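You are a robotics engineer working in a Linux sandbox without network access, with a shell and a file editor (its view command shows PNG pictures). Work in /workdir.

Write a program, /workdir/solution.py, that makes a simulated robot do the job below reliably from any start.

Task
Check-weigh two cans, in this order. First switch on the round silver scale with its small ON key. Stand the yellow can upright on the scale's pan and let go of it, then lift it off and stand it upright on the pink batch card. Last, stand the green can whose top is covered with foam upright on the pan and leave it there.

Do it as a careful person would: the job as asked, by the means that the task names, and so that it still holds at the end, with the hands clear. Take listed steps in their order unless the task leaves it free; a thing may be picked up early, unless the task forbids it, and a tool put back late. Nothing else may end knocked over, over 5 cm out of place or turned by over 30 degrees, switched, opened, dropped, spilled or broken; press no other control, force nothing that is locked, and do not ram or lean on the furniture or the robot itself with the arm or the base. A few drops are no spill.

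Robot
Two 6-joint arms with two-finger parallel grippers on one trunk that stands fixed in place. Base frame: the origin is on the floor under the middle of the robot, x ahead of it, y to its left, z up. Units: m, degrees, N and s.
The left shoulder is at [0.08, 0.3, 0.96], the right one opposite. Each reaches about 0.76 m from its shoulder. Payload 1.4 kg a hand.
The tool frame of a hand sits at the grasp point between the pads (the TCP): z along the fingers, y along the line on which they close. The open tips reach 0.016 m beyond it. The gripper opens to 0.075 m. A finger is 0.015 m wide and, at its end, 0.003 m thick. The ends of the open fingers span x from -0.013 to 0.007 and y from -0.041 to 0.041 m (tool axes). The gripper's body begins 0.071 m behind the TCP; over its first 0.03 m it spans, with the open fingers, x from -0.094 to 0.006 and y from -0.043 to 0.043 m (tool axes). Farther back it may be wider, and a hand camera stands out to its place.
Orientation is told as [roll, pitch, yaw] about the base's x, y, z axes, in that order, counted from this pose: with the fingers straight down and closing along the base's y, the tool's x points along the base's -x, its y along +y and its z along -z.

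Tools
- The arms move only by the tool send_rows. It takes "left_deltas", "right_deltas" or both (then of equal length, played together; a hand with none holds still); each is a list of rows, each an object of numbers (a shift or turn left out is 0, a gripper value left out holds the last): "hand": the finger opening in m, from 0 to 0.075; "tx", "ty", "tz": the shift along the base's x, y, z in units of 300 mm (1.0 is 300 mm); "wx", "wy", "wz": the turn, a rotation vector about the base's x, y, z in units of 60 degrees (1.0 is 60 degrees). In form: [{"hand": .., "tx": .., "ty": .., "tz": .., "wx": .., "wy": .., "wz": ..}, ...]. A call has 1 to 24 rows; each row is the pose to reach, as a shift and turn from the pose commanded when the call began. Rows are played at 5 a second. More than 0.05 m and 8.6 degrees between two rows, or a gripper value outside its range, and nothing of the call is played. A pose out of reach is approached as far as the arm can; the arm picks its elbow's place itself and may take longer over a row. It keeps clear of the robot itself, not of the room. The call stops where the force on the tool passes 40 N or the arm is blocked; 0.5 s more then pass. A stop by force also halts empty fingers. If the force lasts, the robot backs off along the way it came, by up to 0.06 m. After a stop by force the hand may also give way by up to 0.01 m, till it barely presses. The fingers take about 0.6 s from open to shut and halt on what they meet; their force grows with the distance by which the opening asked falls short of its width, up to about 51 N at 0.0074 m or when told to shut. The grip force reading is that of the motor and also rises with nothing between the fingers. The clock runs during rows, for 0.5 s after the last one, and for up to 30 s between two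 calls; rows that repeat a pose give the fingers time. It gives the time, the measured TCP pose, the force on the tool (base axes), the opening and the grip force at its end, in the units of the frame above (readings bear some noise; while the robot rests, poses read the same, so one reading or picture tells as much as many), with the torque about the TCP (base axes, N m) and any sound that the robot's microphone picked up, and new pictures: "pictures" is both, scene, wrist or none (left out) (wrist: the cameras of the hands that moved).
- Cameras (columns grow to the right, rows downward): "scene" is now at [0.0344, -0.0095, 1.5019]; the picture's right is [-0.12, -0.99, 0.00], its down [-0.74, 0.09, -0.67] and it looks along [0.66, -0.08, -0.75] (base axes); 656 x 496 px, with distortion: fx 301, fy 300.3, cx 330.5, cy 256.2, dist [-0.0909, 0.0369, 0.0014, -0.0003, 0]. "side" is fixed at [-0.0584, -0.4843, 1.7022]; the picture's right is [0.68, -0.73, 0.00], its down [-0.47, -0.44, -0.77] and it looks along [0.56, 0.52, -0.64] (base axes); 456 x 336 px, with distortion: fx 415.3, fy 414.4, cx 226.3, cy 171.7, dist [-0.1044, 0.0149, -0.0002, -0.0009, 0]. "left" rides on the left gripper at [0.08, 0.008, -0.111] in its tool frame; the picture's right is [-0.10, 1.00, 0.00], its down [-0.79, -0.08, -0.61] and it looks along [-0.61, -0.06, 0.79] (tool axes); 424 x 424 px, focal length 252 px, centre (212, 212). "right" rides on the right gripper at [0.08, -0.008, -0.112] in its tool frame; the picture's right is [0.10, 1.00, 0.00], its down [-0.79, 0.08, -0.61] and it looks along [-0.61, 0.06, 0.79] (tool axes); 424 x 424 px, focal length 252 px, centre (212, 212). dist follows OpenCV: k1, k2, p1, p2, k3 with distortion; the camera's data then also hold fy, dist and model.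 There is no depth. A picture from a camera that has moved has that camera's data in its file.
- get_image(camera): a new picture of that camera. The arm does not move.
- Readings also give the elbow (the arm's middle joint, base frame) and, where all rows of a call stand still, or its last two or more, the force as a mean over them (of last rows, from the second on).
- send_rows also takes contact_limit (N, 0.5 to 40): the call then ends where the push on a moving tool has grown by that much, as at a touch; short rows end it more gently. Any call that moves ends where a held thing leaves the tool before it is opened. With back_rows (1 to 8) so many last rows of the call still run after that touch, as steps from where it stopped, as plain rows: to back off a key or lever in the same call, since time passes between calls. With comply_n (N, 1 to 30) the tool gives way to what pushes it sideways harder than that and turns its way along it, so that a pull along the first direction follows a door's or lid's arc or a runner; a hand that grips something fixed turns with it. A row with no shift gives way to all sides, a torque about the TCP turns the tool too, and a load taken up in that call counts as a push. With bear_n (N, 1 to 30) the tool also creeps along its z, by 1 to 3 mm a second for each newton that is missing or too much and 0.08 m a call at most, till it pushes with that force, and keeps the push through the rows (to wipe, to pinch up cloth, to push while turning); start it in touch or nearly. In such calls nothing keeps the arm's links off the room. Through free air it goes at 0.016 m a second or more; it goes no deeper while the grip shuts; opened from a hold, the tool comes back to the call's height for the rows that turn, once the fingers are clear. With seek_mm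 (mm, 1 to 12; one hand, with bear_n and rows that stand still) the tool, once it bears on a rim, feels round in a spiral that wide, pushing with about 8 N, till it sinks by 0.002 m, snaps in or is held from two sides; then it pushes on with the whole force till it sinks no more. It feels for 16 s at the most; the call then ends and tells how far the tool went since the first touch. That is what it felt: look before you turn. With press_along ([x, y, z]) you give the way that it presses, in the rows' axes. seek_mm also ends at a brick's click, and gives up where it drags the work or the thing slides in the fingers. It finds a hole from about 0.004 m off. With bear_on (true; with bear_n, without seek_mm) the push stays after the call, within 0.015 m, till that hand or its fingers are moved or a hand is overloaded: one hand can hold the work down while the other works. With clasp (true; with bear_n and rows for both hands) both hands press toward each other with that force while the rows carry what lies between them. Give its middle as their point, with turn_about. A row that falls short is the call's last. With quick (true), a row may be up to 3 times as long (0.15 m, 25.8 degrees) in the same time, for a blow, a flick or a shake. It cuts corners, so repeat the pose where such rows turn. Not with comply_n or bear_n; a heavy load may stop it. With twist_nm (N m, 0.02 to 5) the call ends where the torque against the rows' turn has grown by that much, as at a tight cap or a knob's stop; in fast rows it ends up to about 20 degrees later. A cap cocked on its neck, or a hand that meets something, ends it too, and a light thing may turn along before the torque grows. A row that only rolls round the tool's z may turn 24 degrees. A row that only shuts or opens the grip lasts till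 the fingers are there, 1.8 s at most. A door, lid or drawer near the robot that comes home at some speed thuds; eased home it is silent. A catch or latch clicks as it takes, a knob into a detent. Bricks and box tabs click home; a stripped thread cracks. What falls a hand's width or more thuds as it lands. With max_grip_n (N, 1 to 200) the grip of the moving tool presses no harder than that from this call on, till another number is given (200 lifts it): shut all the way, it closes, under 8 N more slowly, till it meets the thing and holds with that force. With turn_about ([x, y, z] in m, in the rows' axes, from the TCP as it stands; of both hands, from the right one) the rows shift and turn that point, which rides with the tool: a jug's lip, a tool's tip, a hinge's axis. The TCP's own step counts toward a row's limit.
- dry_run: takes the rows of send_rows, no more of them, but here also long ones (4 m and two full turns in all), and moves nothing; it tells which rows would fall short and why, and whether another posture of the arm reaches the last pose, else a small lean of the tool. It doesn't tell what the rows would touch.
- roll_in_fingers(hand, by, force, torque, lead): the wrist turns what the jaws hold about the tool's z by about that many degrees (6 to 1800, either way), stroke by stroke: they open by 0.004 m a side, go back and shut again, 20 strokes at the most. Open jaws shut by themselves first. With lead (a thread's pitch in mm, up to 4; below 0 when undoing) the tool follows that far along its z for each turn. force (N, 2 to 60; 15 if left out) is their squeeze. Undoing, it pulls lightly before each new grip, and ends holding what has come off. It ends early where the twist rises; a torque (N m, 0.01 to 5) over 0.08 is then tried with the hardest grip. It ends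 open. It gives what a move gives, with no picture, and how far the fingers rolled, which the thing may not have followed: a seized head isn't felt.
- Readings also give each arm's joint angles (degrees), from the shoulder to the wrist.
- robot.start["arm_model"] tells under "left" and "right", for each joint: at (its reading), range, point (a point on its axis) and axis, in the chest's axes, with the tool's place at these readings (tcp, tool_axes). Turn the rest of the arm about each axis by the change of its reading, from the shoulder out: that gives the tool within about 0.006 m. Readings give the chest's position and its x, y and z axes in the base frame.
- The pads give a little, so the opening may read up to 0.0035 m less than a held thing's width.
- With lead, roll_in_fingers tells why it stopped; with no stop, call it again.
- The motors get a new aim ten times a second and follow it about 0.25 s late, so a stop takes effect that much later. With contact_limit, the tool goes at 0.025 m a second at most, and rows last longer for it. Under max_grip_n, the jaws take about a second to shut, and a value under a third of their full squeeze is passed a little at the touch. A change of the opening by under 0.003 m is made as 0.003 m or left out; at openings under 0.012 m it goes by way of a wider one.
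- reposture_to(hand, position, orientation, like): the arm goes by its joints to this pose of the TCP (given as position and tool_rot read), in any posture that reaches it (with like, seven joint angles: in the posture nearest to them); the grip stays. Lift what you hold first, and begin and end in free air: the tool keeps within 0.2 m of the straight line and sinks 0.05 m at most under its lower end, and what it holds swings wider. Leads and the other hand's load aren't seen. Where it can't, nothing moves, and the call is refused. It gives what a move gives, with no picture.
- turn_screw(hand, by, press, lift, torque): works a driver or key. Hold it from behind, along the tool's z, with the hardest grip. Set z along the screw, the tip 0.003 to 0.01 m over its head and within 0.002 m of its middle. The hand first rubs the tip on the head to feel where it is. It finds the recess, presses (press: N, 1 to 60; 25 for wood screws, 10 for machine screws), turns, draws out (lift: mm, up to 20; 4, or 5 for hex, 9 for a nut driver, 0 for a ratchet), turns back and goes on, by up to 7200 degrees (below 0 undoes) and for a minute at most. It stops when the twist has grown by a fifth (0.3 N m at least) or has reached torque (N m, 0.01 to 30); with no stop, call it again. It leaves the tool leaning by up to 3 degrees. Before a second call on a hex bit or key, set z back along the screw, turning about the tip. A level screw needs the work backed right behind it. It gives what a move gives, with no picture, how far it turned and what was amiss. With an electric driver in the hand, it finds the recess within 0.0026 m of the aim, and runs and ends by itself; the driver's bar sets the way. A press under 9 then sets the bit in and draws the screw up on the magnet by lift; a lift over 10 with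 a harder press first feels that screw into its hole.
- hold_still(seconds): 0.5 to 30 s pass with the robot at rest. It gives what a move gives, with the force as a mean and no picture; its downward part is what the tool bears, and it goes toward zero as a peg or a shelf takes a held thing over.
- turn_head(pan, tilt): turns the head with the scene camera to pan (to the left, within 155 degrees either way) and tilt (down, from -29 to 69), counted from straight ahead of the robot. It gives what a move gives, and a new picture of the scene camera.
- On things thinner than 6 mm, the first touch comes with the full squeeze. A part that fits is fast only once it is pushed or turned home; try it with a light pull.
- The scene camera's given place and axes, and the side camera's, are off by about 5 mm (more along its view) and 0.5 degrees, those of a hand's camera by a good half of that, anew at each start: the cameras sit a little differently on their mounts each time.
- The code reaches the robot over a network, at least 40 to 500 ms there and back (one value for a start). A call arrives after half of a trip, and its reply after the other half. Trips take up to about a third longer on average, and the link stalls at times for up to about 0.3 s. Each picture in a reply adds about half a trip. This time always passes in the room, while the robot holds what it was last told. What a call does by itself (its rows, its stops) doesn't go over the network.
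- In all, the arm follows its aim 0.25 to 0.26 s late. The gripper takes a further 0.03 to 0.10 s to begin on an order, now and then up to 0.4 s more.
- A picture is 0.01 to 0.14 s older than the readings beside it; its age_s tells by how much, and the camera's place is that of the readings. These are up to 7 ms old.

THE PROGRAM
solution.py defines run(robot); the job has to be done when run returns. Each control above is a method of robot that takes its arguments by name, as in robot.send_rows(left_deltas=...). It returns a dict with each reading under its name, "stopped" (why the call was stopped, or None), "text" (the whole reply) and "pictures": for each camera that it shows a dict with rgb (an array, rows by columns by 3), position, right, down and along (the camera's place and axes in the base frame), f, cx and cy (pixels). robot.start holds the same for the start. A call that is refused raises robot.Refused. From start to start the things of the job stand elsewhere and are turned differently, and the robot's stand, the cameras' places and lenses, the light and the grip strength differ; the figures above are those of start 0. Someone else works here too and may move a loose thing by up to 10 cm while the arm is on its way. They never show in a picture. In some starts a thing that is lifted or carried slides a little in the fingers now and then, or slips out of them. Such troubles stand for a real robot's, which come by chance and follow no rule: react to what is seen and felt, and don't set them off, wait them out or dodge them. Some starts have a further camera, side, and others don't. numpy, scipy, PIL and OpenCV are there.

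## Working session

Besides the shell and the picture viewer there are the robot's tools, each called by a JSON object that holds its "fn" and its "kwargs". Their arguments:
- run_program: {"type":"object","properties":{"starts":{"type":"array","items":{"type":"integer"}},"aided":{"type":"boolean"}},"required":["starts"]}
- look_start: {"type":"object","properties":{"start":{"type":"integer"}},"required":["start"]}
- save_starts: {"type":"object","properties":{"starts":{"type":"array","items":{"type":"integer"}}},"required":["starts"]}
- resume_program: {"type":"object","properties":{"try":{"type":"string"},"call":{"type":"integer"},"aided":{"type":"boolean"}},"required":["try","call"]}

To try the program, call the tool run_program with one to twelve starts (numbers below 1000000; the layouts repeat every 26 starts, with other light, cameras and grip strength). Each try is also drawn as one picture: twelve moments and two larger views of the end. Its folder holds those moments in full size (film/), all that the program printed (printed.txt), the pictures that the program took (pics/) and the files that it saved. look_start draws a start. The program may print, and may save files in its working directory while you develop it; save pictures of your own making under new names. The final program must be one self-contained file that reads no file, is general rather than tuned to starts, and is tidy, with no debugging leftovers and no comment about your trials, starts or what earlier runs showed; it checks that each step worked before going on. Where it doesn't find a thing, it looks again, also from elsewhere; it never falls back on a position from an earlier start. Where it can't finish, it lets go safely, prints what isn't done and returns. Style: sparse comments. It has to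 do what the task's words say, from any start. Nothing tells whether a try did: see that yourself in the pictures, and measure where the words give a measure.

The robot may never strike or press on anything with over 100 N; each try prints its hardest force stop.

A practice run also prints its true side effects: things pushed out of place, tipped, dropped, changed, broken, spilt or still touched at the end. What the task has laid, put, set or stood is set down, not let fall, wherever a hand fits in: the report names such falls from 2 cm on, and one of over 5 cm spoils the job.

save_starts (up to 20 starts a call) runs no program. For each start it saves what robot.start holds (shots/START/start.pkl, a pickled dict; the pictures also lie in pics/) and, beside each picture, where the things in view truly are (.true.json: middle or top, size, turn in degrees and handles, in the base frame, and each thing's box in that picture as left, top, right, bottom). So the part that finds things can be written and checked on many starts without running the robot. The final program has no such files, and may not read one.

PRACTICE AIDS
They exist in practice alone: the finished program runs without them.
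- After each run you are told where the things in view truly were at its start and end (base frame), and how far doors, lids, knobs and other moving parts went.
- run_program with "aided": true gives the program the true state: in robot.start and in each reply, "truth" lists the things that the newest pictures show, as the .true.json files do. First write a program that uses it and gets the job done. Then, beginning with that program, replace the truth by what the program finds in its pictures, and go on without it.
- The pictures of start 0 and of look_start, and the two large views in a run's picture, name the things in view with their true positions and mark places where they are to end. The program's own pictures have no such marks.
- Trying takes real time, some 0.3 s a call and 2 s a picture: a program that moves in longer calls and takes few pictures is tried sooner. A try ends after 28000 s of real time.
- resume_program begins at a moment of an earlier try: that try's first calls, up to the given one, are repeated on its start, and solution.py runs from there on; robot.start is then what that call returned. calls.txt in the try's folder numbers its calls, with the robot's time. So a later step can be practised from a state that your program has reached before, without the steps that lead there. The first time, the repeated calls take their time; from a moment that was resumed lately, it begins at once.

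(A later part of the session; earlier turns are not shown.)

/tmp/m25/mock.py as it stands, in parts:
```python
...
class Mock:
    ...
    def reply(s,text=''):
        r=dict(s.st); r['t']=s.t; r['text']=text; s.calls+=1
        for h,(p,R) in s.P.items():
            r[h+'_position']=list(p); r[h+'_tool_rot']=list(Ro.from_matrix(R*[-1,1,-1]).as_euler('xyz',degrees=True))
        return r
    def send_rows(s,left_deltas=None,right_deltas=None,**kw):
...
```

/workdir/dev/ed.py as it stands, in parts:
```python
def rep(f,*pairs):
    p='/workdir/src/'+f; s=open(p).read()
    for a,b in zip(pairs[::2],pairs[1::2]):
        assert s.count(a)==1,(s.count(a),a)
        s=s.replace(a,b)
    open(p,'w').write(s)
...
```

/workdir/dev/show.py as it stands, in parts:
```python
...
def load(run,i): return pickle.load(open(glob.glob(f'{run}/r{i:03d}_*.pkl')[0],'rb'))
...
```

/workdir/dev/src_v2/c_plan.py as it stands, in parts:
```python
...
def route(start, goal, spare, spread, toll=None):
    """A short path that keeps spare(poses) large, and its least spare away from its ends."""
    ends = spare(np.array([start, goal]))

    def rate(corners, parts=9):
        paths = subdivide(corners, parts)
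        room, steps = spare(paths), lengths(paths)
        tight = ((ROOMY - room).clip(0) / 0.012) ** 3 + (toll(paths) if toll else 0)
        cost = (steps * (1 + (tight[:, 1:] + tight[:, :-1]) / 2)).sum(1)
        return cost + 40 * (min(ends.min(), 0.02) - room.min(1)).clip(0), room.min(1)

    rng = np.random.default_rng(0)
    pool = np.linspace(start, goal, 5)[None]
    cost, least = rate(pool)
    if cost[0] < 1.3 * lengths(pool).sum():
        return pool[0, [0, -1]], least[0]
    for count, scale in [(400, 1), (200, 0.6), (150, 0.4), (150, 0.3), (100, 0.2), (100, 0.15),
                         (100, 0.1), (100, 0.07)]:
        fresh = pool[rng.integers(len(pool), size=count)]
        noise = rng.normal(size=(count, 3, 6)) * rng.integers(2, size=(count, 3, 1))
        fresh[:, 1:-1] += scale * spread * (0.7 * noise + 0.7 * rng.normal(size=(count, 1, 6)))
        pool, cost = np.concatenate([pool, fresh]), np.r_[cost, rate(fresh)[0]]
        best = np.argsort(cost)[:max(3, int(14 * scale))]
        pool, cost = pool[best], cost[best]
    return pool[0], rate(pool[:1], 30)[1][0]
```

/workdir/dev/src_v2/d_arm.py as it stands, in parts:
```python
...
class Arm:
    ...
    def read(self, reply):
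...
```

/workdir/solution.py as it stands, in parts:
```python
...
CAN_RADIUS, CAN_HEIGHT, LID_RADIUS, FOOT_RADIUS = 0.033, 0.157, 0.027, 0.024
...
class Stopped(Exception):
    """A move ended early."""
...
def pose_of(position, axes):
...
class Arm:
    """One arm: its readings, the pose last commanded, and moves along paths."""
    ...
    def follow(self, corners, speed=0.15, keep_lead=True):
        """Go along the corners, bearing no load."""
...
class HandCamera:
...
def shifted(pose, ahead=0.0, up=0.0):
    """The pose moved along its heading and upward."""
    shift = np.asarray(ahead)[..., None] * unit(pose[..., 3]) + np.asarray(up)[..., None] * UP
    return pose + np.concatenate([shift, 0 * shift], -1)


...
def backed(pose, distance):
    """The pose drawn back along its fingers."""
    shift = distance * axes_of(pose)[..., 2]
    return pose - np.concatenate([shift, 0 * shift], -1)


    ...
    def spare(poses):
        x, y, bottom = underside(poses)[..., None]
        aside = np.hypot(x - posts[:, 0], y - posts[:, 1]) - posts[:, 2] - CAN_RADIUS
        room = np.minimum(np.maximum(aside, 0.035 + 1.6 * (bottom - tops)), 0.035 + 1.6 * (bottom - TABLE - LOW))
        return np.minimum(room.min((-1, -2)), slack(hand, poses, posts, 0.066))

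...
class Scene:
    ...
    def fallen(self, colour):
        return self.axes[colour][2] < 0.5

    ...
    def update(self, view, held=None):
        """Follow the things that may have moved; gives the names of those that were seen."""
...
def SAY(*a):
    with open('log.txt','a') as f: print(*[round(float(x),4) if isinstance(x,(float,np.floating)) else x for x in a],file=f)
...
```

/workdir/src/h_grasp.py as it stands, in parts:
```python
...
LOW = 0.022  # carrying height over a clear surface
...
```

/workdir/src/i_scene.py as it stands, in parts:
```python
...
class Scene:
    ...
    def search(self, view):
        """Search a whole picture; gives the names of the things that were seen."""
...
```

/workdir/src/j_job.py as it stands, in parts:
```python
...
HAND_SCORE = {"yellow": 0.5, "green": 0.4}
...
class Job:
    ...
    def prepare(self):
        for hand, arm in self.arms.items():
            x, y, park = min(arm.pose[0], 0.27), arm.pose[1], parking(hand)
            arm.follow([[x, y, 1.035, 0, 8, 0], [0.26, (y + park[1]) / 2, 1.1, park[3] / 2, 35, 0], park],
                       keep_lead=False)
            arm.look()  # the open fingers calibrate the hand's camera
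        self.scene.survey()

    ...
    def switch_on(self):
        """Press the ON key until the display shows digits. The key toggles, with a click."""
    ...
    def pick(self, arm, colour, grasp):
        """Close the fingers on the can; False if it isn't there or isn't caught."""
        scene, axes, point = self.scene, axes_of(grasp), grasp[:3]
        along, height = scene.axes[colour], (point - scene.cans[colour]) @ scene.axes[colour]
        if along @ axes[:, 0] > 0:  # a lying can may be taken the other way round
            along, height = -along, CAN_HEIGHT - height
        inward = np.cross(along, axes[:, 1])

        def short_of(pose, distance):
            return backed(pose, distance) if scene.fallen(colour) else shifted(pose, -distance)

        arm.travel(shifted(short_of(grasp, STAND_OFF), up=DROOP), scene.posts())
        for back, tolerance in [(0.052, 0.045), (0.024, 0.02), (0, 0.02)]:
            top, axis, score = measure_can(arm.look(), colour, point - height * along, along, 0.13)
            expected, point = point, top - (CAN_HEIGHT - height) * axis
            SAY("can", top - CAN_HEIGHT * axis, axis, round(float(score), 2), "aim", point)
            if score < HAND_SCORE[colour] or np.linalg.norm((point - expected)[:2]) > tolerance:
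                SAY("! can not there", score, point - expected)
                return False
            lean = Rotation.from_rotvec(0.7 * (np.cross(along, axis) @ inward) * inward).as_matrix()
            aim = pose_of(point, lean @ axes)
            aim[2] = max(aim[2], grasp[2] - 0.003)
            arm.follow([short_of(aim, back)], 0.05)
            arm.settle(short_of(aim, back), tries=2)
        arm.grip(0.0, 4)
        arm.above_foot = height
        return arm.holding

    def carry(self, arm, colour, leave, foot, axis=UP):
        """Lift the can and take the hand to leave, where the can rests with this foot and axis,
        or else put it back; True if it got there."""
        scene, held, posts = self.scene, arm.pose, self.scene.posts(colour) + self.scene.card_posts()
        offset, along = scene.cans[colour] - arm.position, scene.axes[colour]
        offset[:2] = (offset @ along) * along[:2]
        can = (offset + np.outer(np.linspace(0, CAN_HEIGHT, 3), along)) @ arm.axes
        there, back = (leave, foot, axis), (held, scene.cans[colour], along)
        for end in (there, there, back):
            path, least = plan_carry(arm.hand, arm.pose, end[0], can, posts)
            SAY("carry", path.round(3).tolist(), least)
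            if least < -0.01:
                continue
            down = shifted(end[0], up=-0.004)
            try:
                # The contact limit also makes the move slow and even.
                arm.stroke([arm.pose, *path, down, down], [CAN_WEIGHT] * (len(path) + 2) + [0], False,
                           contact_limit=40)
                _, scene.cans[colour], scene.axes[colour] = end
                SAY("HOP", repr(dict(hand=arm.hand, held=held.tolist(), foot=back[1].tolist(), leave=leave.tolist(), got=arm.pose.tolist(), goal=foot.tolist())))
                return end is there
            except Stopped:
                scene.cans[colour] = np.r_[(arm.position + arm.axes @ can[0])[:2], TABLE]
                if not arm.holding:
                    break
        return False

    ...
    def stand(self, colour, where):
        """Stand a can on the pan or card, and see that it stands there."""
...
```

```bash
cd /workdir; cat > dev/en.py <<'E'
import glob,re,sys,collections
C=collections.Counter()
for f in sorted(glob.glob('runs/%s*/log.txt'%sys.argv[1])):
    L=open(f).read().split('\n'); low=None; out=''
    for i,l in enumerate(L):
        if l.startswith('! LOW'): low=l.split()[2]; out+=' |%s '%low[2:]
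        if l.startswith('== move'): out+=' '+l.split()[3][0]+l.split()[4][0].upper(); kind='m'
        if l.startswith('== right'): out+=' RIGHT'; kind='r'
        if l.startswith('! can not'): out+='(nothere)'
        if l.startswith('carry') and kind=='m': C[low,'carry']+=1
        if l.startswith('   [') and 'STOP' in l:
            row=re.search(r'row (\d+)',l)
            if 'left the tool' in l:
                out+='(slip%s)'%(row.group(1) if row else '')
                if kind=='m':
                    C[low,'slip']+=1
                    m=[x for x in L[i:] if x.startswith('! miss')][:1]
                    if m and 'inf' in m[0]: C[low,'topple']+=1
            else: out+='(STOP)'
        if l.startswith('! miss'):
            m=float(l.split()[2]); out+='' if m<.75 else '[%.1f]'%m
    print(f[5:16],out)
print(sorted(C.items()))
E
python3 dev/en.py 027
```

```text
027_start19  |022  pR cR |04  pR cR |022  pR cR |04  pR cR |022  pR(slip10)[inf] RIGHT[inf] RIGHT[inf] RIGHT[inf] RIGHT[inf] RIGHT[inf] RIGHT[inf] RIGHT[inf] RIGHT[inf] RIGHT[inf] RIGHT[inf] RIGHT[inf]
027_start25  |022  pL cR(slip5)[13.0] cR |04  pL cL |022  pL cL |04  pL cL |022  pL cL |04  pL cL |022  pL cL(slip7)[11.8] cL |04  pL cL |022  pL cL |04  pL cL |022  pL(slip11)[5.3] pR cL |04  pL cL |022  pL cL |04  pL cL
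027_start29  |022  pR cR |04  pR cR |022  pR cR |04  pR cR |022  pR(slip9)[4.7] pR cR |04  pR cR |022  pR cR |04  pR cR |022  pR(slip7)[5.4] pR cR |04  pR cR |022  pR cR |04  pR cR |022  pR cR |04  pR cR(slip10)[inf] RIGHT[3.4] cR(slip8)[3.3] cR
027_start33  |022  pR cR(slip5) |04  pR cR |022  pR cR |04  pR cR[1.5] cR |022  pR cR |04  pR cR |022  pR cR |04  pR cR |022  pR cR |04  pR cR |022  pR cR(slip6)[4.7] cR |04  pR cR |022  pR cR |04  pR(slip8)[5.8] pR(slip5)[5.7] pR(slip5)[5.7] pR cR
027_start43  |022  pR cR |04  pR cR |022  pR cR(slip8)[inf] RIGHT(nothere)[inf] RIGHT(nothere)[inf] RIGHT(nothere)[inf] RIGHT(nothere)[inf] RIGHT(nothere)[inf] RIGHT(nothere)[inf] RIGHT(nothere)[inf] RIGHT(nothere)[inf] RIGHT(nothere)[inf] RIGHT(nothere)[inf] RIGHT(nothere)[inf]
027_start8/  |022  pR cR |04  pR(slip5)[7.0] pR cR[1.1] cL |022  pR cR[0.8] cL |04  pR(slip12)[5.4] pR cR[1.1] cL |022  pR cR[0.9] cR |04  pR cR[1.0] cR |022  pR cR |04  pR(slip10)[5.8] pR cR |022  pR cR[1.2] cL |04  pR cR |022  pR cR[0.8] cL |04  pR(slip4)[7.0] pR cR(slip7)[4.7] cR[0.8] cL |022  pR cR(slip6)[4.8] cR[0.9] cL |04  pR cR
[(('0.022', 'carry'), 78), (('0.022', 'slip'), 10), (('0.022', 'topple'), 2), (('0.04', 'carry'), 77), (('0.04', 'slip'), 10), (('0.04', 'topple'), 1)]
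```

```bash
cd /workdir; for s in 19 43; do f=runs/027_start$s/log.txt; n=$(grep -n 'left the tool' $f | head -1 | cut -d: -f1); echo "#### $s"; sed -n "$((n-2)),$((n+32))p" $f | cut -c1-250; done
```

```text
#### 19
carry [[0.593, 0.048, 1.05, 37.125, 64.783, -2.124], [0.593, 0.047, 1.072, 34.233, 64.783, -2.124], [0.586, -0.022, 1.073, 18.621, 64.783, -2.124], [0.575, -0.086, 1.105, -3.532, 64.783, -2.124], [0.561, -0.221, 1.102, -40.051, 64.783, -2.124]] 0.003
   stroke [2 1 1 4 5 7 2 2] [ 57.  17.  22. 101. 136. 222.  42.  40.]
   [523r24] 591 -31 1121 14 72 0 | res -30 -190 -62 -54 -7 -2 | F 0 0 0 w0.0 STOP ['stopped in row 10 (right hand): the held thing left the tool; the commanded pose is now the measured one']
   [526r14] 526 -48 1179 14 72 0 | res -5 -1 0 0 0 0 | F 4 2 2 w0.0  
right travel [  0.24  -0.46   1.15 -35.    50.     0.  ] least 0.072 2
   [532r22] 242 -462 1150 -35 50 0 | res -2 2 0 0 0 0 | F 0 1 -3 w0.0  
   [533r3] 241 -462 1150 -35 50 0 | res -1 2 0 0 0 0 | F 1 0 -2 w75.0  
   pic 74 scene pilsn [604, -95, 933] 90; scale [551, -214, 934] None; batch [585, 44, 901] 0
  see yellow [ 0.5903 -0.1323  0.9   ] 0.22
  fallen [ 0.5652 -0.0267  0.933 ] [ 0.4871 -0.8733  0.    ] 0.7162 0.0
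  see green [0.3942 0.0876 0.9   ] 0.64
  card [ 0.5879  0.0454 72.8313] 0.9985
! miss inf 0
== right yellow right [  0.5988  -0.087    0.933   41.2918  24.4851 -78.9241] [  0.4762  -0.0387   0.933   11.2918  24.4851 -78.9241] [0.4772 0.0303 0.933 ] [-0.0148 -0.9999  0.    ] 0.0038
right travel [  0.572  -0.11    1.03   41.292  24.485 -78.924] least 0.008 5
   [540r21] 451 -220 1130 1 61 -50 | res 3 3 0 1 0 0 | F -2 0 -2 w75.0  
   [545r20] 573 -112 1036 40 25 -79 | res 0 2 -6 1 -1 1 | F 3 0 2 w75.0  
   pic 75 right 
can [ 0.6442 -0.158   0.9343] [-0.4457  0.8935 -0.0556] 0.9 aim [ 0.605  -0.0794  0.9294]
   [548r9] 588 -94 981 42 25 -78 | res 0 3 -10 1 -1 1 | F 0 0 3 w75.0  
   pic 76 right 
can [ 0.6443 -0.1578  0.9351] [-0.4589  0.8878 -0.0344] 0.87 aim [ 0.6039 -0.0796  0.9321]
   [551r5] 597 -85 954 42 25 -78 | res 0 2 -10 0 -1 0 | F -1 -1 2 w75.0  
   pic 77 right 
can [ 0.6436 -0.1562  0.936 ] [-0.4585  0.8881 -0.033 ] 0.77 aim [ 0.6032 -0.078   0.9331]
   [553r4] 602 -79 933 41 24 -78 | res 1 3 -10 0 -1 0 | F -6 -2 0 w75.0  
   [555r4] 602 -79 933 41 24 -78 | res 0 3 -10 0 -1 0 | F -7 -3 0 w65.4  
carry [[0.602, -0.079, 0.955, 41.443, 24.056, -78.154], [0.589, -0.07, 0.986, 42.843, 24.163, -78.347], [0.55, -0.09, 1.003, 43.146, 24.27, -78.539], [0.509, -0.061, 1.022, 28.837, 24.378, -78.732], [0.476, -0.039, 0.973, 11.292, 24.485, -78.924]] -0
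carry [[0.602, -0.079, 0.955, 41.443, 24.056, -78.154], [0.589, -0.07, 0.986, 42.843, 24.163, -78.347], [0.55, -0.09, 1.003, 43.146, 24.27, -78.539], [0.509, -0.061, 1.022, 28.837, 24.378, -78.732], [0.476, -0.039, 0.973, 11.292, 24.485, -78.924]] -0
carry [[0.602, -0.079, 0.955, 41.443, 24.056, -78.154], [0.604, -0.078, 0.96, 41.935, 24.056, -78.154], [0.604, -0.078, 0.965, 41.935, 24.056, -78.154], [0.604, -0.078, 0.969, 41.935, 24.056, -78.154], [0.602, -0.079, 0.973, 41.443, 24.056, -78.154]]
   [558r3] 603 -80 933 41 24 -78 | res 0 1 0 0 0 0 | F -2 -1 -1 w65.4  
   [559r3] 603 -80 933 41 24 -78 | res 0 1 0 0 0 0 | F -1 0 0 w75.0  
   [563r14] 570 -107 1029 41 24 -79 | res 2 1 -1 1 0 1 | F -3 -1 0 w75.0  
right travel [  0.24  -0.46   1.15 -35.    50.     0.  ] least 0.007 5
   [568r21] 471 -211 1152 -7 48 -51 | res -1 -3 2 0 1 0 | F 7 4 8 w75.0  
#### 43
carry [[0.552, -0.21, 1.08, -38.329, 65.329, 1.241], [0.569, -0.148, 1.083, -25.332, 65.329, 1.241], [0.573, -0.081, 1.079, -13.266, 65.329, 1.241], [0.577, -0.026, 1.05, 2.132, 65.329, 1.241], [0.597, 0.028, 1.066, 16.575, 65.329, 1.241]] 0.0294
   stroke [2 1 4 4 4 4 2 3] [38. 20. 80. 73. 95. 92. 36. 59.]
   [325r24] 580 -138 1109 -23 70 6 | res 17 166 -87 40 -4 -5 | F -1 0 -1 w0.0 STOP ['stopped in row 8 (right hand): the held thing left the tool; the commanded pose is now the measured one']
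   [328r14] 518 -107 1160 -23 69 5 | res -4 -3 10 0 1 1 | F -1 0 -2 w0.0  
right travel [  0.24  -0.46   1.15 -35.    50.     0.  ] least 0.046 2
   [333r20] 240 -461 1149 -35 50 0 | res 0 1 1 0 0 0 | F 1 1 -2 w0.0  
   [334r3] 240 -460 1149 -35 50 0 | res 0 1 1 0 0 0 | F 1 1 -3 w74.4  
   pic 49 scene pilsn [602, 38, 935] 90; batch [606, 80, 901] 0
  see yellow [ 0.5946 -0.0016  0.9   ] 0.27
  fallen [ 0.5888 -0.0345  0.933 ] [0.2261 0.9741 0.    ] 0.7821 0.0
  see green [0.4198 0.2369 0.9   ] 0.56
  card [0.6247 0.1106 0.3544] 0.2833
! miss inf 0
== right yellow right [  0.6087   0.0513   0.933   54.8012  49.7612 -32.1965] [  0.478    0.0159   0.933   54.8012  49.7612 -32.1965] [ 0.4581 -0.0698  0.933 ] [0.2261 0.9741 0.    ] 0.0117
right travel [  0.571  -0.002   1.008  54.801  49.761 -32.197] least 0.014 5
   [340r17] 400 -150 1111 13 50 -10 | res 2 2 -2 1 0 0 | F -1 0 -1 w74.4  
   [344r16] 569 -2 1013 54 50 -32 | res 3 0 -5 1 0 0 | F -10 -4 -3 w74.4  
   pic 50 right 
can [ 0.5875 -0.0372  0.9332] [0.2201 0.9753 0.0193] 0.66 aim [0.6068 0.0486 0.9349]
   [347r8] 587 14 971 55 50 -32 | res 0 2 -8 0 0 0 | F -4 -1 0 w74.4  
   [348r2] 585 16 968 55 50 -32 | res -1 1 -6 0 -1 0 | F -4 -2 -1 w74.4  
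   pic 51 right 
can [ 0.5708 -0.0642  0.9427] [ 0.3835  0.9094 -0.1612] 0.51 aim [0.6045 0.0158 0.9285]
! can not there 0.5093 [-0.0023 -0.0328 -0.0064]
   [352r14] 552 -31 1035 55 49 -32 | res -3 -3 5 0 0 0 | F 6 2 2 w74.4  
right travel [  0.24  -0.46   1.15 -35.    50.     0.  ] least 0.035 5
   [356r17] 429 -178 1124 9 45 -11 | res -1 -1 1 -1 0 0 | F 3 2 4 w74.4  
   [360r17] 239 -460 1151 -35 50 0 | res 1 0 -1 0 0 0 | F 1 0 2 w74.4  
   pic 52 scene 
  see yellow [ 0.5959 -0.0003  0.9   ] 0.27
  fallen [ 0.5891 -0.0343  0.933 ] [0.2251 0.9743 0.    ] 0.7827 0.0
  see green [0.42   0.2373 0.9   ] 0.56
  card [0.6247 0.1106 0.3544] 0.2836
! miss inf 0
== right yellow right [  0.6089   0.0515   0.933   54.8566  49.7612 -32.1965] [  0.478    0.0159   0.933   54.8566  49.7612 -32.1965] [ 0.4582 -0.0699  0.933 ] [0.2251 0.9743 0.    ] 0.0115
```

```bash
cd /workdir && grep -h '^carry' runs/027_start19/log.txt | tail -6 | awk '{print $NF}' | tr '\n' ' '; echo; n=$(grep -n 'left the tool' runs/027_start29/log.txt | sed -n 3p | cut -d: -f1); sed -n "$((n-2)),$((n+12))p" runs/027_start29/log.txt | cut -c1-250; python3 - <<'E'
import pickle,glob,numpy as np
from PIL import Image
def g(r,n,c): return pickle.load(open(glob.glob(f'runs/{r}/r{n:03d}_*.pkl')[0],'rb'))['pictures'][c]['rgb']
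ims=[Image.fromarray(g('027_start19',74,'scene')[130:330,220:460]).resize((480,400)),Image.fromarray(g('027_start43',49,'scene')[130:330,220:460]).resize((480,400)),Image.fromarray(g('027_start43',50,'right')).resize((400,400)),Image.fromarray(g('027_start43',51,'right')).resize((400,400))]
W=Image.new('RGB',(960,800))
for im,p in zip(ims,[(0,0),(480,0),(0,400),(480,400)]): W.paste(im,p)
W.save('dev/o.png')
E
```

```text
-0.0231 -0.0231 -0.0231 -0.0238 -0.0238 -0.0238 
carry [[0.55, -0.415, 1.108, -56.811, 65.103, 4.025], [0.552, -0.318, 1.11, -36.363, 65.103, 4.025], [0.554, -0.285, 1.109, -23.537, 65.103, 4.025], [0.558, -0.268, 1.09, -16.032, 65.103, 4.025], [0.561, -0.26, 1.076, -5.429, 65.103, 4.025]] 0.0313
   stroke [2 2 6 4 2 3 3 2] [ 41.  38. 125.  78.  46.  65.  52.  48.]
   [1338r24] 558 -325 1146 -37 71 9 | res 3 66 -114 31 -6 -5 | F -2 -2 -1 w0.0 STOP ['stopped in row 10 (right hand): the held thing left the tool; the commanded pose is now the measured one']
   [1342r14] 503 -282 1204 -36 71 9 | res -4 0 1 0 0 0 | F 3 0 2 w0.0  
right travel [  0.24  -0.46   1.15 -35.    50.     0.  ] least 0.069 2
   [1345r15] 242 -461 1152 -36 50 0 | res -2 1 -2 1 0 0 | F 1 0 2 w0.0  
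   [1347r3] 242 -460 1152 -35 50 0 | res -2 0 -2 0 0 0 | F 0 -1 1 w74.9  
   pic 223 scene pilsn [408, -222, 933] 90; batch [568, -254, 901] 0; foamy [597, -96, 978] 0
  see yellow [ 0.3954 -0.2631  0.9   ] 0.25
  fallen [ 0.4183 -0.3056  0.933 ] [-0.1567  0.9877  0.    ] 0.6418 0.0
  see green [ 0.592  -0.1019  0.9   ] 0.72
  card [ 0.5693 -0.2618 -4.9381] 0.9994
! miss inf 0
== right yellow right [   0.4045   -0.2187    0.933   -35.1765   21.7967 -132.0697] [ 0.4237 -0.2541  0.988   7.1977 75.      0.    ] [ 0.4237 -0.2541  0.9   ] [0. 0. 1.] 0.0126
right travel [   0.379   -0.2      1.032  -35.177   21.797 -132.07 ] least 0.026 2
```

View /workdir/dev/o.png

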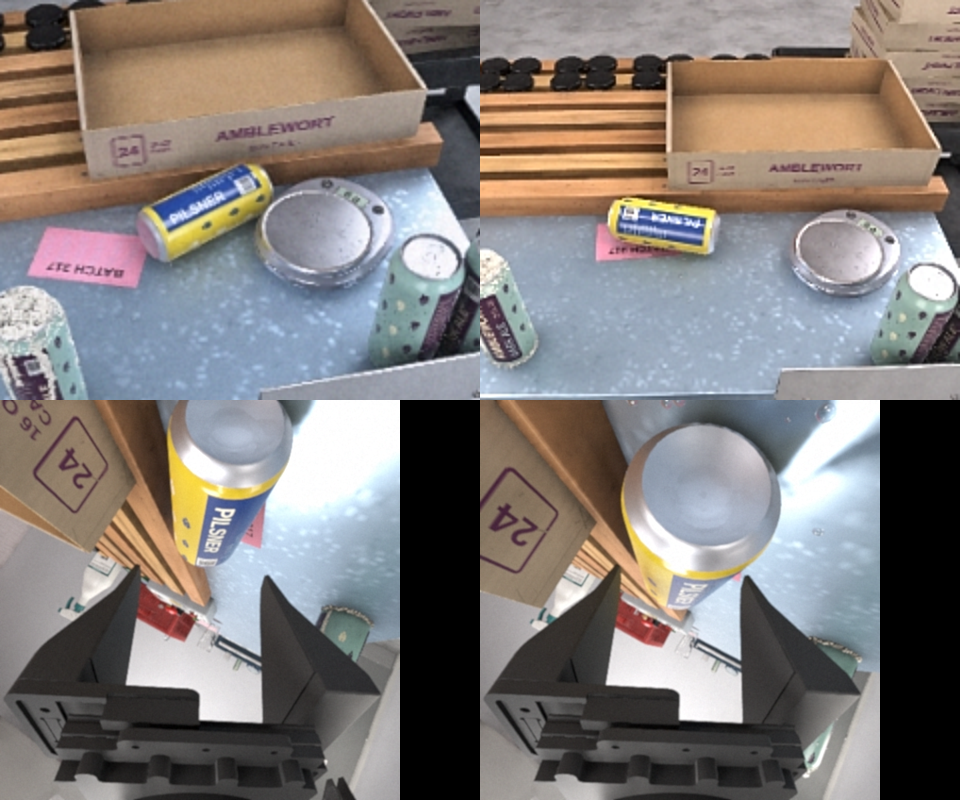

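```bash
cd /workdir && f=runs/027_start33/log.txt; n=$(grep -n 'left the tool' $f | head -1 | cut -d: -f1); sed -n "$((n-4)),$((n+14))p" $f | cut -c1-260; for s in 19 43; do f=runs/027_start$s/log.txt; t=$(grep -A5 'left the tool' $f | head -6 | tail -1 | sed -E 's/^ *\[([0-9]+).*/\1/'); echo $s $t; awk -v t=$t '$2>t-3 && $2<t+2' runs/027_start$s/calls.txt; done
```

```text
  see green [0.5829 0.1672 0.9   ] 0.71
  card [  0.5837  -0.0271 -76.307 ] 0.9836
carry [[0.558, -0.214, 1.075, -40.8, 64.691, -2.228], [0.562, -0.169, 1.075, -29.543, 64.691, -2.228], [0.569, -0.134, 1.077, -20.681, 64.691, -2.228], [0.579, -0.077, 1.075, -10.223, 64.691, -2.228], [0.585, -0.029, 1.061, -2.475, 64.691, -2.228]] 0.0347
   stroke [2 2 4 3 4 3 3 3] [37. 20. 69. 54. 64. 52. 44. 48.]
   [128r24] 564 -215 1088 -40 67 1 | res 21 187 -71 38 -3 -3 | F -1 -1 -1 w52.2 STOP ['stopped in row 5 (right hand): the held thing left the tool; the commanded pose is now the measured one']
carry [[0.564, -0.215, 1.11, -40.499, 67.305, 0.502], [0.571, -0.176, 1.088, -33.82, 66.652, -0.181], [0.581, -0.128, 1.077, -25.477, 65.998, -0.863], [0.583, -0.084, 1.076, -16.767, 65.345, -1.546], [0.585, -0.029, 1.061, -2.475, 64.691, -2.228]] 0.0333
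   stroke [3 2 3 3 3 5 2 3] [38. 19. 48. 52. 54. 89. 38. 48.]
   [142r24] 596 -26 1055 -2 71 1 | res -12 -2 -39 -1 -6 -4 | F 2 1 4 w52.2  
HOP {'hand': 'right', 'held': [0.5579, -0.2144, 1.0526, -40.800315409520024, 64.69144876196408, -2.2280982191343712], 'foot': [0.5548707893068296, -0.2119259899298162, 0.934], 'leave': [0.584894533955714, -0.02865742934020095, 1.0206, -2.4748433794402054, 64.6
   [145r8] 596 -27 1057 -2 71 1 | res 0 0 -2 0 0 0 | F 0 0 0 w52.2  
   [147r3] 597 -27 1057 -2 71 1 | res 0 1 -2 0 0 0 | F 0 0 1 w75.1  
   pic 21 right pilsn [581, -24, 981] 0
  in hand [ 1.4 -4.7] 0.77 [0.0643 0.0327 0.9974]
   [151r14] 528 -21 1111 -2 71 1 | res -4 -3 4 0 0 0 | F 5 4 2 w75.1  
right travel [  0.24  -0.46   1.15 -35.    50.     0.  ] least 0.032 2
   [156r23] 240 -459 1148 -35 50 0 | res 0 -1 2 0 0 0 | F 1 1 -3 w75.1  
   pic 22 scene 
  see yellow [ 0.5842 -0.0235  0.9   ] 0.66
  fallen [ 0.5547 -0.0235  0.933 ] [ 0.9998 -0.0208  0.    ] 0.6226 0.9203
19 pic 74 scene pilsn [604, -95, 933] 90; scale [551, -214, 934] None; batch [585, 44, 901] 0
43 pic 49 scene pilsn [602, 38, 935] 90; batch [606, 80, 901] 0awk: fatal: cannot open file `74' for reading: No such file or directory
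awk: fatal: cannot open file `49' for reading: No such file or directory
```

```bash
cd /workdir && python3 - <<'E'
import sys; sys.path.insert(0,'dev')
from ed import rep
rep('c_plan.py','''    """A short path that keeps spare(poses) large, and its least spare away from its ends."""
''','''    """A short path that keeps spare(poses) large, and its least spare. What is lacking at
    the start already doesn't count."""
''',
'''        return cost + 40 * (min(ends.min(), 0.02) - room.min(1)).clip(0), room.min(1)
''','''        return cost + 40 * (min(ends.min(), 0.02) - room.min(1)).clip(0), room.min(1) - min(ends[0], 0)
''')
rep('j_job.py','''                if not arm.holding:
                    break
''','''                if arm.opening < 0.06:  # the can is gone, or hangs by its neck
                    break
''',
'''            expected, point = point, top - (CAN_HEIGHT - height) * axis
            SAY("can", top - CAN_HEIGHT * axis, axis, round(float(score), 2), "aim", point)
            if score < HAND_SCORE[colour] or np.linalg.norm((point - expected)[:2]) > tolerance:
                SAY("! can not there", score, point - expected)
                return False
            lean = Rotation.from_rotvec(0.7 * (np.cross(along, axis) @ inward) * inward).as_matrix()
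            aim = pose_of(point, lean @ axes)
            aim[2] = max(aim[2], grasp[2] - 0.003)
            arm.follow([short_of(aim, back)], 0.05)
''','''            seen = top - (CAN_HEIGHT - height) * axis
            SAY("can", top - CAN_HEIGHT * axis, axis, round(float(score), 2), "aim", seen)
            if score >= HAND_SCORE[colour] and np.linalg.norm((seen - point)[:2]) < tolerance:
                lean = Rotation.from_rotvec(0.7 * (np.cross(along, axis) @ inward) * inward).as_matrix()
                point, aim = seen, pose_of(seen, lean @ axes)
                aim[2] = max(aim[2], grasp[2] - 0.003)
            elif aim is None or not lying:  # from close by, a lying can shows little but its end
                SAY("! can not there", score, seen - point)
                return False
            arm.follow([short_of(aim, back)], 0.05)
''',
'''        inward = np.cross(along, axes[:, 1])
''','''        inward, lying, aim = np.cross(along, axes[:, 1]), scene.fallen(colour), None
''',
'''            return backed(pose, distance) if scene.fallen(colour) else shifted(pose, -distance)
''','''            return backed(pose, distance) if lying else shifted(pose, -distance)
''',
'''        for back, tolerance in [(0.052, 0.045), (0.024, 0.02), (0, 0.02)]:
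''','''        for back, tolerance in [(0.052, 0.045), (0.024, 0.02), (0, 0.02)]:
''')
E
cat > dev/test_topple.py <<'E'


# test: let the can go over the scale's edge on purpose, to practise the recovery
_send, _S = Arm.send, dict(armed=False, job=None)
_rng = np.random.default_rng(1)
def _dropping(self, positions, axes, opening=None, **options):
    if _S["armed"] and "contact_limit" in options:
        pan = _S["job"].scene.pan
        d = np.linalg.norm(positions[:, :2] - pan[:2], axis=1)
        outside = d > _S["r"]
        cross = np.nonzero(outside[1:] != outside[:-1])[0]
        cross = cross[cross >= 2]
        if len(cross):
            _S["armed"] = False
            i = cross[0]
            t = (_S["r"] - d[i]) / (d[i + 1] - d[i])
            p = positions[i] + t * (positions[i + 1] - positions[i])
            P = np.r_[positions[:i + 1], [p] * 5]; A = np.r_[axes[:i + 1], [axes[i]] * 5]
            turns = Rotation.from_matrix(A @ self.aim[1].T).as_rotvec(degrees=True)
            rows = [dict(zip(("tx", "ty", "tz", "wx", "wy", "wz"), row)) for row in np.c_[(P - self.aim[0]) / 0.3, turns / 60].tolist()]
            for row in rows[-4:]: row["hand"] = 0.075
            self.read(self.robot.send_rows(**{self.hand + "_deltas": rows[:24]}, **options))
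            self.aim = (self.position, self.axes) if self.reply["stopped"] else (P[-1], A[-1])
            SAY("! DROP", self.pose)
            self.shut, self.opening = False, 0.055
            raise Stopped("test")
    return _send(self, positions, axes, opening, **options)
Arm.send = _dropping

def run(robot):
    job = _S["job"] = Job(robot)
    job.prepare()
    rng = np.random.default_rng(int(1e4 * job.scene.cans["yellow"][0]))
    job.switch_on()
    try:
        for colour, where in [("yellow", "pan"), ("yellow", "card"), ("yellow", "pan"), ("yellow", "card"), ("green", "pan")]:
            _S.update(armed=True, r=rng.uniform(0.07, 0.095))
            SAY("! LOW 0.022")
            job.stand(colour, where)
    except Failed as error:
        return print("Stopped", error)
    print("Done.")
E
dev/build.sh && cat dev/test_topple.py >> solution.py
```

```text
(no output)
```

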